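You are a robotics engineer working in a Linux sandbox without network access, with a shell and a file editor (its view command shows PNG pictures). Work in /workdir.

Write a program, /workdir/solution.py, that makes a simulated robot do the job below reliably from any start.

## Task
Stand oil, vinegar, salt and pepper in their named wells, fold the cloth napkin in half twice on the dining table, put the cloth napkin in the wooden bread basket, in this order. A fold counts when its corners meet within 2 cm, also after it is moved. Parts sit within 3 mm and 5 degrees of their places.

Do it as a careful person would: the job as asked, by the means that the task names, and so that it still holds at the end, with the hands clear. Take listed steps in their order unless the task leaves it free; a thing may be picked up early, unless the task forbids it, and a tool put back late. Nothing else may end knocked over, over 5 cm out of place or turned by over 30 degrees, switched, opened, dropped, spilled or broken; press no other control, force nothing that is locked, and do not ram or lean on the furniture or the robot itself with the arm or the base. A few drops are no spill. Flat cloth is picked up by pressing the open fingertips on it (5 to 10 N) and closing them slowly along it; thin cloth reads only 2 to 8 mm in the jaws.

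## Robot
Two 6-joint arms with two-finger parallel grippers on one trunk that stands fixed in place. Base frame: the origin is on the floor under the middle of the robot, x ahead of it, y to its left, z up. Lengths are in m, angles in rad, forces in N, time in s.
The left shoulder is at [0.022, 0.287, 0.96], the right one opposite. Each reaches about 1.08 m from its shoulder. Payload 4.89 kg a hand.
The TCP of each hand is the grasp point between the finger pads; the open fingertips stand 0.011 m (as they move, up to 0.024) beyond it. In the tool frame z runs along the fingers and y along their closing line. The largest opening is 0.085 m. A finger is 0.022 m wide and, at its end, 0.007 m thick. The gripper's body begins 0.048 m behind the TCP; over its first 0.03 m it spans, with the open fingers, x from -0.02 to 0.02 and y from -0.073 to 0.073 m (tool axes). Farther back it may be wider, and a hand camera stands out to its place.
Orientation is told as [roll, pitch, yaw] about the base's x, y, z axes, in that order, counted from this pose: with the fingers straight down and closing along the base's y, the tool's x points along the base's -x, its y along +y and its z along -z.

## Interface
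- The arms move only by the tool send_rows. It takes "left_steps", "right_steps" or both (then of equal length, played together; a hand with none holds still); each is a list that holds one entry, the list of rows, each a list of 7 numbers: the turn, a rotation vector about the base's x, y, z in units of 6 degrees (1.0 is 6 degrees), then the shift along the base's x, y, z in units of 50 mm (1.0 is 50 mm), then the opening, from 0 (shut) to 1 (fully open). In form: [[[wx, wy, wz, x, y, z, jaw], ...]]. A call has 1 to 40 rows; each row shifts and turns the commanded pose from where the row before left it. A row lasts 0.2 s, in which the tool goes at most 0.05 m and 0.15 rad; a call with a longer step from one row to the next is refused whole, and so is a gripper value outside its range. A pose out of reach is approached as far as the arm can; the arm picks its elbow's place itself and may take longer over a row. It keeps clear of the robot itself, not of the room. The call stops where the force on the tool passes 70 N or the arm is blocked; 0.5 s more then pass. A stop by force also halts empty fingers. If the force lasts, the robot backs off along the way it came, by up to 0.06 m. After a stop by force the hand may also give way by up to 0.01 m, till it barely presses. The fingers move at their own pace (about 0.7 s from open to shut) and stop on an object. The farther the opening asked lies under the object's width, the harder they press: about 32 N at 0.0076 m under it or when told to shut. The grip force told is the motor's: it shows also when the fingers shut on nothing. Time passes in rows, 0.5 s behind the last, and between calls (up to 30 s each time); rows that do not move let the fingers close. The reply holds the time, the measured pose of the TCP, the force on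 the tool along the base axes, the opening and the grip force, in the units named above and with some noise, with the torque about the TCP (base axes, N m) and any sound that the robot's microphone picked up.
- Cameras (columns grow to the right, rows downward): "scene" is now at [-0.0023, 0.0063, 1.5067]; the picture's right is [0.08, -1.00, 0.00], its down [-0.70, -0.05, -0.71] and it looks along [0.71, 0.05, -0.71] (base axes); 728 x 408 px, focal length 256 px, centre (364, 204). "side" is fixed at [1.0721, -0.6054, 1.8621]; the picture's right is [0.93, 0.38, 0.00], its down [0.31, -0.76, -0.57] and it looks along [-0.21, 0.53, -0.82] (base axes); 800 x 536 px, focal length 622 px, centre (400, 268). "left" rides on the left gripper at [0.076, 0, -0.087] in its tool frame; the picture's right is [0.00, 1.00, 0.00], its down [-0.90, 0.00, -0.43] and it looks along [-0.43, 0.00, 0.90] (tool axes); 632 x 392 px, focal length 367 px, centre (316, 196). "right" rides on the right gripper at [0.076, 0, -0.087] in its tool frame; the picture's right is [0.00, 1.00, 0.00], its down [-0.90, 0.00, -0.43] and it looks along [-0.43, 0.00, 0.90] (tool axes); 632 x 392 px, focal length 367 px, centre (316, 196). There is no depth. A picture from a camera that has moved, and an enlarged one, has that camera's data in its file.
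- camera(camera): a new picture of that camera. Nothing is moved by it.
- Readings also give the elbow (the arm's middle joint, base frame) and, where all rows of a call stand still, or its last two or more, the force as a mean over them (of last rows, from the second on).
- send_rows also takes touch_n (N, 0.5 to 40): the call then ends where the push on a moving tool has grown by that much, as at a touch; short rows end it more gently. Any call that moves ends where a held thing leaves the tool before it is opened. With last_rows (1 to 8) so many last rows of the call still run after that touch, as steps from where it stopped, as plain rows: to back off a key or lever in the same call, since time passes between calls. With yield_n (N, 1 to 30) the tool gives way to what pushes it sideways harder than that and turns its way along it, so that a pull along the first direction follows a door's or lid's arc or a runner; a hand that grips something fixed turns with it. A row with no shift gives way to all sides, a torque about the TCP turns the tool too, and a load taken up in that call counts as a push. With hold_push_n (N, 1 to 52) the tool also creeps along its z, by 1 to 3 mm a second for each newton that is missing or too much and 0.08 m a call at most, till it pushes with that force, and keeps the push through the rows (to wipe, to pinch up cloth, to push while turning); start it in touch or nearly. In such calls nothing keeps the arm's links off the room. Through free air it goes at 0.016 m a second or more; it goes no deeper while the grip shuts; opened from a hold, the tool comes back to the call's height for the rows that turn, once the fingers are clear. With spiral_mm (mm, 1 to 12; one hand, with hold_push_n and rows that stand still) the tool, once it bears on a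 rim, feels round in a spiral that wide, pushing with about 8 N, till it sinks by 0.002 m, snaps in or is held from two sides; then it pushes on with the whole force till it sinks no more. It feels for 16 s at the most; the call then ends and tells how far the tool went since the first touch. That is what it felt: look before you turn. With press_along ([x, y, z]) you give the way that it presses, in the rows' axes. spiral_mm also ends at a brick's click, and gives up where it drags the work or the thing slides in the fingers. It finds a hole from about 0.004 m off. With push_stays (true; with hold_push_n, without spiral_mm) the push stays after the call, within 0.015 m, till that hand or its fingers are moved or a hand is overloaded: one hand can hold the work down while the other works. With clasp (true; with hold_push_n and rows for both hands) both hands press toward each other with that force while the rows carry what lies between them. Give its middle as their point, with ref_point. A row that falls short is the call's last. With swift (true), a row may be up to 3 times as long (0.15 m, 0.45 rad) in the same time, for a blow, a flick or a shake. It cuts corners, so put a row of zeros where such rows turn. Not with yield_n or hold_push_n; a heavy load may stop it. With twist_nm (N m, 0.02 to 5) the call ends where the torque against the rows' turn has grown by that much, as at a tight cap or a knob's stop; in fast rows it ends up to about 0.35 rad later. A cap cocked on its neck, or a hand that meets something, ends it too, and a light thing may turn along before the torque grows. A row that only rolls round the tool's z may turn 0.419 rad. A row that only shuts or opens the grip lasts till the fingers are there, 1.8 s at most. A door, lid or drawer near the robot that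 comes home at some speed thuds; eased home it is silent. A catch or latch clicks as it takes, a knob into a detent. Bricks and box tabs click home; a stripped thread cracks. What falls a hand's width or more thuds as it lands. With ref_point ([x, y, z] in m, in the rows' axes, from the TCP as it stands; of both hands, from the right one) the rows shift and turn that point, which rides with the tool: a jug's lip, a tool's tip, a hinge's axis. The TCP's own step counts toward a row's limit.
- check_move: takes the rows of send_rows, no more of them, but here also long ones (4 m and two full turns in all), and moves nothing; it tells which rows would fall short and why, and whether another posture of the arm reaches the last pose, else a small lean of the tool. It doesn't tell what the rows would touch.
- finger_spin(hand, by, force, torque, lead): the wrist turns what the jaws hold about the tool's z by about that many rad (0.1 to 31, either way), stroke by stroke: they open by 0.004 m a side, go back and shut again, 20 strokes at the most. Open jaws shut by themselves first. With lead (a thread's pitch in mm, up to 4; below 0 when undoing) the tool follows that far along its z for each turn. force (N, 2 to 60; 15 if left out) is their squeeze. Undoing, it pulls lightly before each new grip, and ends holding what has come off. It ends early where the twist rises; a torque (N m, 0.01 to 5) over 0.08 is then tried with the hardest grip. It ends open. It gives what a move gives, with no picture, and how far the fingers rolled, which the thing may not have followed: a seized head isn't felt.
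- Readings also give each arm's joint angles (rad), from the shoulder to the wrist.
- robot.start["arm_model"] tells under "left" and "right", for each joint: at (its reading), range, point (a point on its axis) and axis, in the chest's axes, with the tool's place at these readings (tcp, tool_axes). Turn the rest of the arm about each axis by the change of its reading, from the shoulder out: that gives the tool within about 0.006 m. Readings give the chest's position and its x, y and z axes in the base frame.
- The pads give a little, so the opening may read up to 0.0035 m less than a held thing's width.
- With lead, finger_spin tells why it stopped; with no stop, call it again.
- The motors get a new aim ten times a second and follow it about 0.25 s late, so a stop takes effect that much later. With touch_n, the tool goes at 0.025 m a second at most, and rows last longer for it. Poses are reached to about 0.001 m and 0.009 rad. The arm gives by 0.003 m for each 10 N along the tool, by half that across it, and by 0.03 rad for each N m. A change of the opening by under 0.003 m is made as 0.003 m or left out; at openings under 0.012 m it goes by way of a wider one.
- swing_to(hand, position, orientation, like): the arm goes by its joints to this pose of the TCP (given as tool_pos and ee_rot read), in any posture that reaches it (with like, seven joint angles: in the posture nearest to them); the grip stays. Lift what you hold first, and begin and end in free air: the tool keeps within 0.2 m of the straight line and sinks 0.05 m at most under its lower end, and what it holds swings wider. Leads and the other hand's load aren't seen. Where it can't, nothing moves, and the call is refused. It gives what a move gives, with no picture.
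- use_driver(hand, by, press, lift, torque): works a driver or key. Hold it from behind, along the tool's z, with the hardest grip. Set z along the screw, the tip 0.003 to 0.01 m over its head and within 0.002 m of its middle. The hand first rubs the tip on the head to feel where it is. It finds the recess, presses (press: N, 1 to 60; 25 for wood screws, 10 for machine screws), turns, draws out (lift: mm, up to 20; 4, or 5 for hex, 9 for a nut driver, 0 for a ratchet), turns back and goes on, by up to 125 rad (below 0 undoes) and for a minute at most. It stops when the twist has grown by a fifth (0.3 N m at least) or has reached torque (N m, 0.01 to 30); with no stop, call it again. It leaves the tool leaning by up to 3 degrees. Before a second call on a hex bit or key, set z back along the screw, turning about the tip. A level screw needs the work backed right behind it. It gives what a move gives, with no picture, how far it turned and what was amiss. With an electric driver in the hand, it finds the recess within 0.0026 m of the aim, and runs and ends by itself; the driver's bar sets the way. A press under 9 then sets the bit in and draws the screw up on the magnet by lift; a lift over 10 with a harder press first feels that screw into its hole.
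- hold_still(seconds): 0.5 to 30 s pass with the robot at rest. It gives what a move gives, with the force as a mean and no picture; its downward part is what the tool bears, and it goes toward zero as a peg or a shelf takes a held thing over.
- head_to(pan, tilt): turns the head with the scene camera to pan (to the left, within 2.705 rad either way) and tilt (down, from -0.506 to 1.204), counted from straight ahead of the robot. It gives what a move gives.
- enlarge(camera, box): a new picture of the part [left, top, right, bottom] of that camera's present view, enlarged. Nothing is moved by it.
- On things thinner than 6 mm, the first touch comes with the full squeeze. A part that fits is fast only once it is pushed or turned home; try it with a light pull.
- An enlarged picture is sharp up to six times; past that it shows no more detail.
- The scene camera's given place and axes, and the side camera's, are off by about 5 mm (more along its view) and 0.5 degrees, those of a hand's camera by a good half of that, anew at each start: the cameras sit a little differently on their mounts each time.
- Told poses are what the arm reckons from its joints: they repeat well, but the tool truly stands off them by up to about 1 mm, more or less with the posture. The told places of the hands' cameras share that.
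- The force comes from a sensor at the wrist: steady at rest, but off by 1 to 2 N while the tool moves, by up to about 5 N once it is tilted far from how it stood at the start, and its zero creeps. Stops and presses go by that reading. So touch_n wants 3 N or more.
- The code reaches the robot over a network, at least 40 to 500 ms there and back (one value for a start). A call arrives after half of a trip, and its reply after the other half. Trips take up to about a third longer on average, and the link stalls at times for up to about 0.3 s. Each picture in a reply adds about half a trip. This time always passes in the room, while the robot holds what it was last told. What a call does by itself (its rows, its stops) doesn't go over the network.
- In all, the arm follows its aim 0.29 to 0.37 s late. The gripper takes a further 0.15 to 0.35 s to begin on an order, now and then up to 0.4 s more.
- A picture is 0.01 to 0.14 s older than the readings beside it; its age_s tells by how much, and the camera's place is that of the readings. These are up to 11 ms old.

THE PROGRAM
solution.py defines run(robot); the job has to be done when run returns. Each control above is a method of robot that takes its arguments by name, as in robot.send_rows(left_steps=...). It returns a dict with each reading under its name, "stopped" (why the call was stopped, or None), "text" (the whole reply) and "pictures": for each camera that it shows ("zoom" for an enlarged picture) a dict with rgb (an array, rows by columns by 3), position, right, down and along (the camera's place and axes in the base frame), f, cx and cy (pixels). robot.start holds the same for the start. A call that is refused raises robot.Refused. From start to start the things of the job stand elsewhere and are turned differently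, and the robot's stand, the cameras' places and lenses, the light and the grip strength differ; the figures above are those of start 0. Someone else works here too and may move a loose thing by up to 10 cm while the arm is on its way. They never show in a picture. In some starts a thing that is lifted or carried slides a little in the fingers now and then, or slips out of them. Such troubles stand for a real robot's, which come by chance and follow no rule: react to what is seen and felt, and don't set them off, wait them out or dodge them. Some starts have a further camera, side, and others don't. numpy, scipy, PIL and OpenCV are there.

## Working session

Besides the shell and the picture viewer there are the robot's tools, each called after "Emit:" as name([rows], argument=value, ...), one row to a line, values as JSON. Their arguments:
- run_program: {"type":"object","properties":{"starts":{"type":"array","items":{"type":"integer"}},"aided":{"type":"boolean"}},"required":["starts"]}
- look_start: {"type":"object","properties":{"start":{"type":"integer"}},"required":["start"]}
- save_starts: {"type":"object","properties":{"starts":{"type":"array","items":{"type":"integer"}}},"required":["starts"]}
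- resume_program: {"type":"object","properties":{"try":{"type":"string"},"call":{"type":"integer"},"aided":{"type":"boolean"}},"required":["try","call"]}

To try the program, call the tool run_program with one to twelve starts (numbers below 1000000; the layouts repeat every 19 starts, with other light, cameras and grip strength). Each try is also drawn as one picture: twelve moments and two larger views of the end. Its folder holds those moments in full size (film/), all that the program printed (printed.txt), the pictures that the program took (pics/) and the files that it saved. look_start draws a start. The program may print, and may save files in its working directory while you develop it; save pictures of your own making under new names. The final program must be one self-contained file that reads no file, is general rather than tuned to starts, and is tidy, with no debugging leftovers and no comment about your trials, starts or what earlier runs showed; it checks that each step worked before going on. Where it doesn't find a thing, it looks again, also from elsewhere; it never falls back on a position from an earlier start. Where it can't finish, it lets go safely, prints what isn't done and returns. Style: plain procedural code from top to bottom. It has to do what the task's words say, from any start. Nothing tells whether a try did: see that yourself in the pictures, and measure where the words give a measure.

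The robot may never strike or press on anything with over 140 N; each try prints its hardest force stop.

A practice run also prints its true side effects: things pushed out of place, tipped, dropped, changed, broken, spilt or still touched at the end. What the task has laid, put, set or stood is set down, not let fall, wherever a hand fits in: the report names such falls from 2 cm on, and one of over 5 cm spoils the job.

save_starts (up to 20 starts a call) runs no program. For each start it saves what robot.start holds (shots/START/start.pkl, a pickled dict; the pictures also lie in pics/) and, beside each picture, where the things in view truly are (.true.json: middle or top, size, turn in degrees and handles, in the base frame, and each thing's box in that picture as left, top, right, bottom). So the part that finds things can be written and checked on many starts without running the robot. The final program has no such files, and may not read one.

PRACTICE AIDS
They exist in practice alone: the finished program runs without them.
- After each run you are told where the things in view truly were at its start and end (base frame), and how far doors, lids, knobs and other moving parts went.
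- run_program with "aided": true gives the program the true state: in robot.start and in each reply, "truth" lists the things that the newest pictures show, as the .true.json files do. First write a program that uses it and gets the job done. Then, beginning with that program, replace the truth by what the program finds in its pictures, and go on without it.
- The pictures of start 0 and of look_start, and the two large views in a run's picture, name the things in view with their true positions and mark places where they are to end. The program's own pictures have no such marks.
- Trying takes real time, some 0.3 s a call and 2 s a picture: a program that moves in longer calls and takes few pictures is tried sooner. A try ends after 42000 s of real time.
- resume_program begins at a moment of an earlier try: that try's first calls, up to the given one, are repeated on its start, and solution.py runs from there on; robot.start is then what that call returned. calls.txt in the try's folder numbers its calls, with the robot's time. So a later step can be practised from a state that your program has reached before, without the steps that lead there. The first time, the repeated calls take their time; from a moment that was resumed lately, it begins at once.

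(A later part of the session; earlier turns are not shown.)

```bash
cd /workdir && wc main.py && sed -n 1,330p main.py
```

```text
  993  5958 47779 main.py
"""Stand oil, vinegar, salt and pepper in their wells, fold the napkin in half twice and lay it in the basket.

Everything is found and measured with the two hand cameras. A hand's turn is counted from "fingers straight
down, closing along y"; the hand's own axes are then ahead, left and up. Lengths are in m, angles in rad.
"""
from itertools import chain

import cv2
import numpy as np
from scipy.optimize import least_squares
from scipy.spatial.transform import Rotation

UP = np.array([0.0, 0.0, 1.0])
HANDS = ("left", "right")

# The hands.
WIDE = 0.085
BOTTLE_OPENING = 0.060
FINGERTIP = 0.0245                            # the shut fingertips stand this far beyond the TCP
CAMERA = np.array([-0.076, 0.0, 0.087])       # from the TCP, in the hand's axes
CLEAR_SIGHT = np.array([0.31, 0.0, -0.95])    # through the middle of the part of the picture that no finger hides

# The things.
USUAL_TABLE_HEIGHT = 0.75                     # only to aim the first looks; the height is then measured
BOTTLE_HEIGHT = {"oil": 0.099, "vinegar": 0.099, "salt": 0.074, "pepper": 0.074}
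BOTTLE_RADIUS, CAP_RADIUS, CAP_HEIGHT = 0.020, 0.0109, 0.0092
WELL_RADIUS, WELL_DEPTH, WELL_TO_LABEL = 0.021, 0.018, 0.032
STAND_HEIGHT, BOARD_HEIGHT = 0.026, 0.016
STAND_COLOUR = np.array([125, 94, 68])        # in white light; the labels' colours are judged against it
BASKET_HALF, BASKET_WALL, BASKET_HEIGHT, BASKET_FLOOR = 0.115, 0.008, 0.040, 0.004

# Spots that a hand looks at, with its yaw, to search the part of the table that the arms can reach.
SEARCH = {"left": [((0.80, 0.15), 0.0), ((0.78, 0.35), 0.0), ((0.75, -0.03), -0.4), ((0.62, 0.20), 0.0)],
          "right": [((0.80, -0.25), 0.0), ((0.80, -0.30), 0.6), ((0.75, 0.00), 0.4), ((0.62, -0.25), 0.0)]}

state = {}


class Stuck(Exception):
    """A step could not be done."""


# ---------------------------------------------------------------- geometry

def unit(vector):
    return vector / np.linalg.norm(vector)


def level(vector):
    return np.asarray(vector) * [1, 1, 0]


def heading(angle):
    angle = np.asarray(angle, float)
    return np.stack([np.cos(angle), np.sin(angle), 0 * angle], -1)


def bearing(vector):
    return np.arctan2(vector[..., 1], vector[..., 0])


def ring(count):
    return heading(np.arange(count) * 2 * np.pi / count)


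def at_height(point, z):
    return np.array([point[0], point[1], z])


def facing(yaw=0.0, lean=0.0):
    """A hand's turn; a positive lean points the fingers ahead."""
    return Rotation.from_euler("ZY", [yaw, -lean])


# ---------------------------------------------------------------- moving

def reading(hand, name):
    return state["reply"][f"{hand}_{name}"]


def tcp(hand):
    return np.array(reading(hand, "tool_pos"))


def turn(hand):
    return Rotation.from_euler("xyz", reading(hand, "ee_rot"))


def spare_reach(hand, place, rotation):
    """How much of the upper arm's and the forearm's length is left with the TCP in this pose."""
    wrist = place + rotation.apply(UP) * 0.242 - state["shoulder"][hand]
    ahead = np.sqrt(max(wrist[0] ** 2 + wrist[1] ** 2 - 0.134 ** 2, 0.0)) - 0.1
    return 0.813 - np.hypot(ahead, wrist[2])


def within_reach(hand, place, rotation):
    while spare_reach(hand, place, rotation) < 0.002 and np.linalg.norm(level(place)) > 0.4:
        place = place - 0.002 * unit(level(place - state["shoulder"][hand]))
    return place


def follow(paths, **options):
    """Play a list of (place, turn, opening) for each hand, a row each. Returns why it stopped, or None."""
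    rows = {hand: [] for hand in paths}
    last = {hand: (tcp(hand), turn(hand)) for hand in paths}
    for poses in zip(*paths.values()):
        legs = {hand: (pose[0] - last[hand][0], (pose[1] * last[hand][1].inv()).as_rotvec())
                for hand, pose in zip(paths, poses)}
        cuts = 1 + int(max(max(np.linalg.norm(shift) / 0.045, np.linalg.norm(spin) / 0.14)
                           for shift, spin in legs.values()))
        for hand, pose in zip(paths, poses):
            shift, spin = legs[hand]
            row = [*spin / cuts / np.radians(6), *shift / cuts / 0.05, min(pose[2] / WIDE, 1.0)]
            rows[hand] += [[float(value) for value in row]] * cuts
            last[hand] = pose
            state["opening"][hand] = pose[2]
    for first in range(0, max(map(len, rows.values())), 40):
        steps = {f"{hand}_steps": [rows[hand][first:first + 40]] for hand in rows}
        state["reply"] = state["robot"].send_rows(**steps, **options)
        if state["reply"]["stopped"]:
            break
    return state["reply"]["stopped"]


def slide(goals, step=0.04, spin_step=0.12, **options):
    """Move each hand straight to its (place, turn, opening); None keeps the opening. Returns why it stopped."""
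    spins = {hand: (goal[1] * turn(hand).inv()).as_rotvec() for hand, goal in goals.items()}
    count = 1 + int(max(max(np.linalg.norm(goal[0] - tcp(hand)) / step, np.linalg.norm(spins[hand]) / spin_step)
                        for hand, goal in goals.items()))
    paths = {}
    for hand, (place, _, opening) in goals.items():
        opening = state["opening"][hand] if opening is None else opening
        paths[hand] = [(tcp(hand) + (place - tcp(hand)) * part, Rotation.from_rotvec(spins[hand] * part) * turn(hand),
                        opening) for part in np.arange(1, count + 1) / count]
    return follow(paths, **options)


def travel(goals, step=0.04):
    """Move empty hands through free air, and make sure that they arrive."""
    for _ in range(3):
        slide(goals, step)
        if all(np.linalg.norm(tcp(hand) - goal[0]) < 0.004 for hand, goal in goals.items()):
            return
    raise Stuck("a hand did not get where it was sent")


def set_opening(hand, opening):
    follow({hand: [(tcp(hand), turn(hand), opening)]})


def rise(*hands):
    """Take the hands up to where their fingers clear everything on the table."""
    z = state["table"] + 0.165
    goals = {hand: (within_reach(hand, at_height(tcp(hand), z), turn(hand)), turn(hand), None)
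             for hand in hands if tcp(hand)[2] < z - 0.02}
    if goals:
        travel(goals, step=0.03)


def park(*hands):
    rise(*hands)
    travel({hand: (at_height(state["shoulder"][hand] + [0.52, 0, 0], state["table"] + 0.3), facing(), WIDE)
            for hand in hands})


# ---------------------------------------------------------------- cameras

def view_of(picture, mount, opening):
    """A picture with the place that it was taken from; the fingers are blanked out."""
    rgb = np.array(picture["rgb"], np.float32)[..., :3]
    rows, columns = np.indices(rgb.shape[:2])
    low = (rows - picture["cy"]) / picture["f"]
    aside = abs(columns - picture["cx"]) / picture["f"]
    rgb[(low > 0.08 + 0.6 * opening) & (aside > opening * 4 - 0.03)] = np.nan
    axes = np.array([picture["right"], picture["down"], picture["along"]], float).T
    return {"rgb": rgb, "f": picture["f"], "centre": np.array([picture["cx"], picture["cy"]]) - 0.5,
            "position": np.array(picture["position"], float), "axes": Rotation.from_matrix(axes), "mount": mount}


def look(hand):
    picture = state["robot"].camera(camera=hand)["pictures"][hand]
    return view_of(picture, state["mount"][hand], reading(hand, "grip_width"))


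def look_at(hand, spot, distance, yaw=0.0, lean=0.0):
    rotation = facing(yaw, lean)
    place = spot - rotation.apply(CAMERA + CLEAR_SIGHT * distance)
    place[2] = max(place[2], state["table"] + 0.165)
    rise(hand)
    travel({hand: (within_reach(hand, place, rotation), rotation, WIDE)})
    return look(hand)


def searching(hand, z):
    """Views of the table from one place after another, each with the spot that it is aimed at."""
    for spot, yaw in SEARCH[hand]:
        spot = at_height(spot, z)
        yield look_at(hand, spot, 0.5, yaw, 0.15), spot


def eye(view):
    """The camera's place and axes, corrected by how it sits on its mount."""
    return (view["position"] + view["axes"].apply(view["mount"][:3]),
            (view["axes"] * Rotation.from_rotvec(view["mount"][3:])).as_matrix())


def project(view, points):
    place, axes = eye(view)
    local = (points - place) @ axes
    return view["centre"] + view["f"] * local[..., :2] / np.maximum(local[..., 2:], 1e-3)


def on_plane(view, pixels, z):
    place, axes = eye(view)
    rays = np.concatenate([(pixels - view["centre"]) / view["f"], np.ones_like(pixels[..., :1])], -1) @ axes.T
    return place + rays * (z - place[2]) / rays[..., 2:]


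def colours(view, points):
    """The colours seen at a table (rows by columns) of points; NaN where they are out of sight."""
    pixels = project(view, points).astype(np.float32)
    return cv2.remap(view["rgb"], pixels[..., 0], pixels[..., 1], cv2.INTER_LINEAR, borderValue=(np.nan,) * 3)


def grid(centre, half, pitch, yaw=0.0):
    ticks = np.arange(-round(half / pitch), round(half / pitch) + 1) * pitch
    return centre + ticks[:, None, None] * heading(yaw) + ticks[None, :, None] * heading(yaw + np.pi / 2)


def peaks(points, score, least, most=6):
    """The points where the score is highest nearby, best first."""
    score = np.nan_to_num(score).astype(np.float32)
    best = (score == cv2.dilate(score, np.ones((15, 15), np.uint8))) & (score > least)
    return points[best][np.argsort(-score[best])[:most]]


def radial_edges(view, centres, radius, span, rising):
    """Where the brightness steps on each spoke of a circle, and on which spokes it does so clearly."""
    spokes = ring(len(centres))
    radii = radius + np.arange(-span, span, 0.0001)
    light = colours(view, centres[:, None] + spokes[:, None] * radii[:, None])
    light = light.mean(-1) if rising else -light.min(-1)
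    slope = np.nan_to_num(np.gradient(cv2.GaussianBlur(light, (0, 0), sigmaX=3.5, sigmaY=0.01), axis=1))
    where, strength = slope.argmax(1), slope.max(1)
    clear = (where > 0) & (where < len(radii) - 1) & (strength > max(0.3 * np.percentile(strength, 75), 0.2))
    return centres + spokes * radii[where, None], clear


def calibrate(hand, views, marks, measure):
    """Find how a camera sits on its mount from several views of marks on one level plane; returns the marks."""
    marks = np.array(marks)
    for _ in range(2):
        seen = [(view, index, measure(view, mark)) for view in views for index, mark in enumerate(marks)]
        seen = [(view, index, project(view, point)) for view, index, point in seen if point is not None]

        def unpack(values):
            return np.c_[values[7:].reshape(-1, 2), np.full(len(marks), values[6])]

        def misses(values):
            points = unpack(values)
            pixels = [project({**view, "mount": values[:6]}, points[index]) - pixel for view, index, pixel in seen]
            return np.r_[np.ravel(pixels) / 0.3, values[:3] / 0.003, values[3:6] / 0.005]

        if len(seen) < 2.5 * len(marks):
            return None
        fit = least_squares(misses, np.r_[state["mount"][hand], marks[0, 2], marks[:, :2].ravel()],
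                            x_scale=0.001, loss="soft_l1", f_scale=2)
        marks = unpack(fit.x)
        for view in views:
            view["mount"] = fit.x[:6]
    if np.median(abs(fit.fun)) > 3:
        return None
    state["mount"][hand] = fit.x[:6]
    return marks


# ---------------------------------------------------------------- seeing wells and bottles

def tinted(rgb, name):
    """Where the colour is that of the named bottle and of its label on the stand."""
    red, green, blue = np.moveaxis(rgb + 8, -1, 0)
    if name == "oil":
        return (green > 1.02 * red) & (green > 1.25 * blue)
    if name == "vinegar":
        return (red > 1.4 * green) & (green - blue < 0.3 * (red - green))
    if name == "salt":
        return (blue > 1.35 * red) & (blue > 1.08 * green)
    return (rgb.max(-1) < 135) & (red < 1.4 * blue) & (blue <= 1.35 * red) & (abs(red - green) < 0.25 * green)


def well_centre(view, guess):
    """The middle of the well's mouth near the guess, or None."""
    centre, radius = guess, WELL_RADIUS
    for span in (0.007, 0.002):
        edge, clear = radial_edges(view, np.tile(centre, (72, 1)), radius, span, rising=True)
        if clear.sum() < 40:
            return None
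        fit = least_squares(lambda values: np.linalg.norm(edge[clear, :2] - values[:2], axis=1) - values[2],
                            [*centre[:2], radius], x_scale=0.001, loss="cauchy", f_scale=0.0003, gtol=None)
        centre, radius = at_height(fit.x, centre[2]), fit.x[2]
    return centre if (abs(fit.fun) < 0.0005).sum() > 52 and abs(radius - WELL_RADIUS) < 0.002 else None


def see_wells(view, around, half):
    """The empty wells in view, by the name on the label beside each."""
    pitch = 0.0015
    points = grid(around, half, pitch)
    light = cv2.GaussianBlur(np.log(colours(view, points).mean(-1) + 10), (0, 0), 0.8)

    def beside(offset):
        return np.roll(light, tuple(-np.round(offset[:2] / pitch).astype(int)), (0, 1))

    steps = [beside(spoke * (WELL_RADIUS + 0.0025)) - beside(spoke * (WELL_RADIUS - 0.003)) for spoke in ring(24)]
    mouths = [well_centre(view, point) for point in peaks(points, np.sort(np.nan_to_num(steps), 0)[4], 0.12)]
    out, along = np.meshgrid(WELL_TO_LABEL + np.linspace(-0.0055, 0.0055, 8), np.linspace(-0.023, 0.023, 30))
    labels = ring(90)[:, None] * out.reshape(-1, 1) + np.cross(UP, ring(90))[:, None] * along.reshape(-1, 1)
    wells, best = {}, dict.fromkeys(BOTTLE_HEIGHT, 0.0)
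    for mouth in mouths:
        if mouth is not None:
            wood = colours(view, (mouth + ring(36) * (WELL_RADIUS + 0.0025))[None])[0]
            rgb = colours(view, mouth + labels) * STAND_COLOUR / np.nanmedian(wood, 0)
            lettering = rgb.min(-1) > 125
            for name in BOTTLE_HEIGHT:
                tint = tinted(rgb, name)
                share = ((tint | lettering).mean(1) * (tint.mean(1) > 0.25) * (lettering.mean(1) > 0.05)).max()
                if share > max(best[name], 0.68):
                    wells[name], best[name] = mouth, share
    return wells
```

```bash
cd /workdir && sed -n 330,680p main.py
```

```text
def fit_cap(views, top):
    """The middle of a cap's top, from its outline (the lower rim on the camera's side, the upper beyond), or None."""
    for span in (0.005, 0.0025, 0.0015):
        outlines = []
        for view in views:
            near = ring(72) @ (eye(view)[0] - top) > 0
            edge, clear = radial_edges(view, top - UP * CAP_HEIGHT * near[:, None], CAP_RADIUS, span, rising=False)
            if clear.sum() < 24:
                return None
            outlines.append((view, project(view, edge[clear]), CAP_HEIGHT * near[clear, None]))

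        def misses(middle):
            edge = np.concatenate([on_plane(view, pixels, middle[2] - drop) for view, pixels, drop in outlines])
            return np.linalg.norm(edge[:, :2] - middle[:2], axis=1) - CAP_RADIUS

        fit = least_squares(misses, top, bounds=(top - 0.04, top + 0.04), x_scale=0.001, loss="cauchy",
                            f_scale=0.0003, gtol=None)
        top = fit.x
    return top if (abs(fit.fun) < 0.0007).sum() > 30 * len(views) else None


def shoulder_colours(view, tops, spread):
    """For each of the bottle tops, the colours along the side of its shoulder that faces the camera."""
    toward = bearing(eye(view)[0] - tops)[:, None]
    return colours(view, tops[:, None] + heading(toward + np.linspace(-spread, spread, 12)) * 0.0155 - UP * 0.019)


def bottle_likeness(view, name, tops):
    """For each of the points, how much it looks like the top of a white cap on the named bottle's shoulder."""
    cap, shoulder = colours(view, tops[:, None] + ring(8) * 0.007), shoulder_colours(view, tops, 1.7)
    contrast = np.nan_to_num(cap.min(-1)).min(1) - np.nan_to_num(shoulder.min(-1), nan=255).mean(1)
    return np.clip(contrast / 150, 0, None) * tinted(shoulder, name).mean(1)


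def see_bottle(view, name, around, half):
    """The top of the named bottle, or None. It keeps the height of `around` unless its size says otherwise."""
    points = grid(around, half, 0.0025)
    likeness = bottle_likeness(view, name, points.reshape(-1, 3)).reshape(points.shape[:2])
    for guess in peaks(points, likeness, 0.15):
        top = fit_cap([view], guess)
        if top is not None and abs(top[2] - around[2]) < 0.035 and bottle_likeness(view, name, top[None])[0] > 0.15:
            return on_plane(view, project(view, top), around[2]) if abs(top[2] - around[2]) < 0.012 else top
    return None


def crossing(views, points):
    """Where the lines of sight to these points, one in each view, come closest."""
    rays = [unit(point - eye(view)[0]) for view, point in zip(views, points)]
    across = [np.eye(3) - np.outer(ray, ray) for ray in rays]
    return np.linalg.solve(sum(across), sum(matrix @ point for matrix, point in zip(across, points)))


# ---------------------------------------------------------------- seeing the napkin and the basket

def blueness(rgb):
    return (rgb[..., 2] - rgb[..., 0]) / (rgb[..., 2] + rgb[..., 0] + 20)


def cloth_outline(view, around, half):
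    """The outline of the largest compact blue patch, and whether all of it is in sight; None if there is none."""
    points = grid(around, half, 0.001)
    blue = blueness(cv2.GaussianBlur(colours(view, points), (0, 0), 1))
    mask = cv2.morphologyEx((blue > 0.16).astype(np.uint8), cv2.MORPH_OPEN, np.ones((3, 3), np.uint8))
    patches = [patch for patch in cv2.findContours(mask, cv2.RETR_EXTERNAL, cv2.CHAIN_APPROX_NONE)[0]
               if cv2.contourArea(patch) > max(6000, 0.7 * np.prod(cv2.minAreaRect(patch)[1]))]
    if not patches:
        return None, False
    columns, rows = max(patches, key=cv2.contourArea)[:, 0].T
    hidden = cv2.dilate(np.isnan(blue).astype(np.uint8), np.ones((7, 7), np.uint8), borderValue=1)
    return points[rows, columns], not hidden[rows, columns].any()


def rectangle(outline):
    """The corners of the rectangle round an outline: near right, far right, far left, near left."""
    box = cv2.boxPoints(cv2.minAreaRect((outline[:, :2] * 1000).astype(np.float32))) / 1000
    box = np.c_[box, np.full(4, outline[0, 2])]
    return box[np.argsort(bearing(box - box.mean(0)))]


def cloth_corner(view, guess, outward):
    """The cloth's corner near the guess that points in the given direction, or None."""
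    points = grid(guess, 0.035, 0.0005)
    blue = blueness(cv2.GaussianBlur(colours(view, points), (0, 0), 1))
    patches = cv2.findContours((blue > 0.16).astype(np.uint8), cv2.RETR_EXTERNAL, cv2.CHAIN_APPROX_NONE)[0]
    if not patches:
        return None
    columns, rows = max(patches, key=cv2.contourArea)[:, 0].T
    outline = points[rows, columns]
    tip = outline[np.argmax(outline @ outward)]
    if abs(tip - guess).max() > 0.02 or np.isnan(colours(view, (tip + ring(12) * 0.008)[None])).any():
        return None
    edge = outline[abs(np.linalg.norm(outline - tip, axis=1) - 0.009) < 0.005] - tip
    normals = heading(bearing(outward) + np.array([np.pi / 4, -np.pi / 4]))
    offsets = edge @ normals.T
    sides = [offsets[offsets.argmax(1) == index, index] for index in (0, 1)]
    return tip + np.array([side.mean() for side in sides]) @ normals if min(map(len, sides)) > 8 else None


def see_basket(view, around, half):
    """The middle of the basket's floor and its yaw, from the square of its straw-coloured rim, or None."""
    def best_square(centre, reach, pitch, yaws):
        found = []
        for yaw in yaws:
            points = grid(centre, reach + BASKET_HALF + 0.01, pitch, yaw)
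            rgb = colours(view, points)
            straw = np.clip(rgb[..., 1] - 0.7 * rgb[..., 2], 0, 130)
            inner, outer = round((BASKET_HALF - 0.003) / pitch), round((BASKET_HALF + 0.004) / pitch)
            sides = []
            for axis in (0, 1):
                window = (int(0.17 / pitch) | 1, 1)[::1 - 2 * axis]
                for sign in (-1, 1):
                    step = np.roll(straw, sign * inner, axis) - np.roll(straw, sign * outer, axis)
                    sides.append(cv2.blur(np.clip(np.nan_to_num(step), -40, 40), window))
            score = np.sort(sides, 0)[:3].mean(0)[outer:-outer, outer:-outer]
            found.append((score.max(), points[outer:-outer, outer:-outer].reshape(-1, 3)[score.argmax()], yaw))
        return max(found, key=lambda entry: entry[0])

    rim = at_height(around, state["table"] + BASKET_HEIGHT - 0.003)
    _, rim, yaw = best_square(rim, half, 0.002, np.radians(np.arange(-45, 45, 3)))
    score, rim, yaw = best_square(rim, 0.006, 0.001, yaw + np.radians(np.arange(-3, 3.1, 0.5)))
    return (at_height(rim, state["table"] + BASKET_FLOOR), yaw) if score > 18 else None


# ---------------------------------------------------------------- finding things

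def find_table():
    """Measure the table's height, and the left camera's mount, on the corners of the flat napkin."""
    for view, spot in searching("left", state["table"]):
        outline, _ = cloth_outline(view, spot, 0.45)
        if outline is None:
            continue
        box = rectangle(outline)
        middle = box.mean(0)
        views = [look_at("left", middle, 0.54, 0.0, 0.25), look_at("left", (box[2] + box[3]) / 2, 0.36, -1.3, 0.2)]
        views += [look_at("left", box[3], 0.24, yaw, lean) for yaw, lean in ((-1.2, 0.0), (0.0, 0.45), (1.0, 0.0))]
        corners = calibrate("left", [view] + views, box, lambda view, mark: cloth_corner(view, mark, mark - middle))
        if corners is not None:
            state["table"] = corners[0, 2] - 0.001
            return corners
    raise Stuck("the napkin was not found")


def find_stand():
    """The four wells by name; the right camera's mount is measured on them."""
    for view, spot in searching("right", state["table"] + BOARD_HEIGHT + STAND_HEIGHT):
        wells = see_wells(view, spot, 0.3)
        if len(wells) < 2:
            continue
        middle = np.mean(list(wells.values()), 0)
        views = [look_at("right", middle + [0, aside, 0], 0.25, yaw, lean)
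                 for aside, yaw, lean in ((0, -1.2, 0), (-0.05, 0, 0.4), (0.05, 0, 0), (0, 1.2, 0))]
        for near in views:
            wells = {**see_wells(near, middle, 0.12), **wells}
        if len(wells) == len(BOTTLE_HEIGHT):
            mouths = calibrate("right", [view] + views, list(wells.values()), well_centre)
            if mouths is not None:
                return dict(zip(wells, mouths))
    raise Stuck("the stand's four wells were not found")


def find_well(name, last):
    """The named well, measured from straight above; it is sought afresh if it is not where it was last seen."""
    for view, spot in chain([(None, last)], searching("right", last[2])):
        rough = spot if view is None else see_wells(view, spot, 0.3).get(name)
        for yaw in (0.0, 0.8, -0.8) if rough is not None else ():
            well = see_wells(look_at("right", rough, 0.24, yaw), rough, 0.06).get(name)
            if well is not None and np.linalg.norm(well - rough) < 0.02:
                return well
    raise Stuck(f"the {name} well was not found")


def find_bottles(names, tops, board):
    """Bring the tops of the named bottles up to date, looking first where they were last seen."""
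    views = searching("right", board)
    if all(name in tops for name in names):
        spot = np.mean([tops[name] for name in names], 0)
        views = chain([(look_at("right", spot, 0.3, 0.0, 0.15), spot)], views)
    for view, spot in views:
        heights = {name: tops[name][2] if name in tops else board + BOTTLE_HEIGHT[name] for name in names}
        seen = {name: see_bottle(view, name, at_height(spot, z), 0.22) for name, z in heights.items()}
        tops.update({name: top for name, top in seen.items() if top is not None})
        names = [name for name, top in seen.items() if top is None]
        if not names:
            return
    raise Stuck(f"the {names[0]} was not found standing")


def find_cloth(last, size):
    """The outline of the whole napkin, about `size` across, looking first where it should be."""
    for view, spot in chain([(None, last)], searching("left", last[2])):
        outline = spot[None] if view is None else cloth_outline(view, spot, 0.45)[0]
        for extra in (0.0, 0.03, 0.1) if outline is not None else ():
            spot = (outline.min(0) + outline.max(0)) / 2
            view = look_at("left", spot, 0.18 + 1.2 * size + extra, 0.0, 0.25 if size > 0.2 else 0.0)
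            outline, whole = cloth_outline(view, spot, 0.28)
            if whole:
                return outline, view
            if outline is None:
                break
    raise Stuck("the napkin was not found")


def find_basket(last=None):
    """The middle of the basket's floor and its yaw, looking first where it was last seen."""
    views = searching("left", state["table"])
    for view, spot in views if last is None else chain([(None, last)], views):
        rough = (spot,) if view is None else see_basket(view, spot, 0.28)
        if rough is not None:
            basket = see_basket(look_at("left", rough[0], 0.5, 0.0, 0.05), rough[0], 0.11)
            if basket is not None:
                return basket
    raise Stuck("the basket was not found")


# ---------------------------------------------------------------- standing the bottles in their wells

def hand_shape(opening):
    """Points on the fingers, the gripper's body and the camera, from the TCP in the hand's axes."""
    fingers = [(ahead * half, side * (opening / 2 + out), up) for ahead in (-1, 0, 1) for side in (-1, 1)
               for half, out, up in ((0.011, 0.008, -0.022), (0.013, 0.018, 0.01), (0.02, 0.032, 0.04))]
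    body = [(ahead, left, 0.046) for ahead in (-0.02, 0.02) for left in (-0.045, -0.03, 0.03, 0.045)]
    camera = [(ahead, left, 0.055) for ahead in (-0.04, -0.06, -0.08, -0.1) for left in (-0.025, 0, 0.025)]
    return np.array(fingers + body + camera)


def clearance(places, shape, tops):
    """The least distance of a shape from the bottles with these tops, for each row of places."""
    points = places[..., None, None, :] + shape[:, None]
    depth = tops[:, 2] - points[..., 2]
    aside = np.linalg.norm(points[..., :2] - tops[:, :2], axis=-1)
    aside -= np.interp(depth, [CAP_HEIGHT, 0.027], [CAP_RADIUS, BOTTLE_RADIUS])
    return np.maximum(aside, -depth).min((-3, -2, -1))


def plan_carry(foot, grip, well, others, turns):
    """The best of the (yaw, lean) turns for the hand, and its way to above the well: low, round the other bottles."""
    start, goal = (at_height(place, max(foot[2], well[2]) + grip + 0.01) for place in (foot, well))
    aside = np.cross(UP, unit(goal - start + 1e-6))
    ways = [[start, start + (goal - start) * first + aside * out, start + (goal - start) * second + aside * out, goal]
            for out in np.arange(-0.09, 0.091, 0.01) for first in (0, 0.15, 0.3) for second in (0.55, 0.75, 1)]
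    over = others[:, 2].max() + grip + 0.015
    ways = np.array(ways + [[start, at_height(start, over), at_height(goal, over), goal]])
    effort = 0.02 * np.linalg.norm(np.diff(ways, axis=1), axis=2).sum(1) + 0.04 * np.ptp(ways[..., 2], axis=1)
    places = np.concatenate(np.linspace(ways[:, :-1], ways[:, 1:], 10), 1)
    ends = np.array([[foot + UP * grip], [well + UP * (grip - WELL_DEPTH)]])
    plans = []
    for yaw, lean in turns:
        rotation = facing(yaw, lean)
        room = clearance(ends, rotation.apply(hand_shape(BOTTLE_OPENING)), others).min()
        if room > 0 and min(spare_reach("right", place, rotation) for place in (start + UP * 0.02, goal)) > 0:
            loaded = np.r_[rotation.apply(hand_shape(2 * BOTTLE_RADIUS)), ring(12) * BOTTLE_RADIUS - UP * grip]
            merit = np.minimum(clearance(places, loaded, others), 0.012) + min(room, 0.012) - effort
            plans.append((merit.max() - 0.002 * abs(yaw) - 0.06 * lean, yaw, lean, ways[merit.argmax()]))
    return max(plans, key=lambda plan: plan[0])[1:] if plans else None


def measure_bottle(name, top, yaw, lean, tallest):
    """The bottle's top from two sides, ending above it with the hand turned for the grip; None if it is gone."""
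    views, seen = [], []
    for rotation in (facing(yaw - np.copysign(1.3, yaw), lean), facing(yaw, lean)):
        place = at_height(top, max(top[2] + 0.04, tallest + 0.035))
        travel({"right": (within_reach("right", place, rotation), rotation, BOTTLE_OPENING)})
        views.append(look("right"))
        seen.append(see_bottle(views[-1], name, top, 0.04))
        if seen[-1] is None:
            return None
    if np.linalg.norm(seen[0] - seen[1]) > 0.025:
        return None
    return fit_cap(views, crossing(views, seen))


def holds_bottle():
    return abs(reading("right", "grip_width") - 2 * BOTTLE_RADIUS) < 0.004


def put_hand(place, rotation, step):
    """Move the right hand and take out what it misses by."""
    for _ in range(3):
        if slide({"right": (place, rotation, None)}, step) or np.linalg.norm(tcp("right") - place) < 0.0004:
            return


def grip_bottle(name, top, grip, rotation):
    """Go down round the bottle and shut on it. Returns its foot from the TCP, in the hand's axes, or None."""
    foot = top - UP * BOTTLE_HEIGHT[name]
    travel({"right": (within_reach("right", top + UP * 0.03, rotation), rotation, BOTTLE_OPENING)})
    if slide({"right": (foot + UP * grip, rotation, None)}, 0.005, touch_n=6):
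        return None
    if tinted(shoulder_colours(look("right"), top[None], 0.9), name).mean() < 0.4:
        return None
    set_opening("right", 0.0)
    return turn("right").inv().apply(foot - tcp("right")) * [1, 0, 1] if holds_bottle() else None


def lower_bottle(z, rotation):
    """Lower the held bottle until it bears on something or the TCP is at this height."""
    slide({"right": (at_height(tcp("right"), z), rotation, None)}, 0.004, touch_n=4)


def let_go_of_bottle():
    set_opening("right", BOTTLE_OPENING - 0.006)
    rise("right")


def seat_bottle(well, foot_in_hand, rotation):
    """Lower the bottle into the well; where it meets the rim, lift it and try a little to the side."""
    above = well - rotation.apply(foot_in_hand)
    height = tcp("right")[2]
    for nudge in [np.zeros(3), *ring(6) * 0.0012, *ring(8) * 0.0022]:
        put_hand(at_height(above + nudge, height), rotation, 0.02)
        if not holds_bottle():
            return False
        lower_bottle(above[2] - WELL_DEPTH - 0.004, rotation)
        if tcp("right")[2] < above[2] - 0.005:
            return True
        height = tcp("right")[2] + 0.004
        slide({"right": (at_height(tcp("right"), height), rotation, None)})
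    return False


def carry_bottle(way, rotation):
    """Take the held bottle along the way, a leg at a time; False if it slips out."""
    for place in way:
        if holds_bottle() and np.linalg.norm(place - tcp("right")) > 0.003:
            slide({"right": (place, rotation, None)}, 0.02)
    return holds_bottle()


def stands_at(view, name, seat):
    top = see_bottle(view, name, seat, 0.02)
    return top is not None and np.linalg.norm(top - seat) < 0.005


def not_in_their_wells(seats):
    """Those of the named bottles whose tops are not seen where they are when seated."""
    for yaw in (0.0, 0.8, -0.8):
        if seats:
            view = look_at("right", np.mean(list(seats.values()), 0), 0.15 + 0.02 * len(seats), yaw)
            seats = {name: seat for name, seat in seats.items() if not stands_at(view, name, seat)}
    return list(seats)


def stand_bottle(name, well, tops):
    """One try at putting the named bottle in its well; True once it is seen standing there."""
    height = BOTTLE_HEIGHT[name]
    grip = min(height - 0.026, 0.066)
    others = np.array([top for other, top in tops.items() if other != name])
    turns = [(yaw, lean) for lean in (0.0, 0.15, 0.3) for yaw in np.radians(np.arange(-90, 91, 15))]
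    plan = plan_carry(tops[name] - UP * height, grip, well, others, turns)
    top = plan and measure_bottle(name, tops[name], *plan[:2], others[:, 2].max())
```

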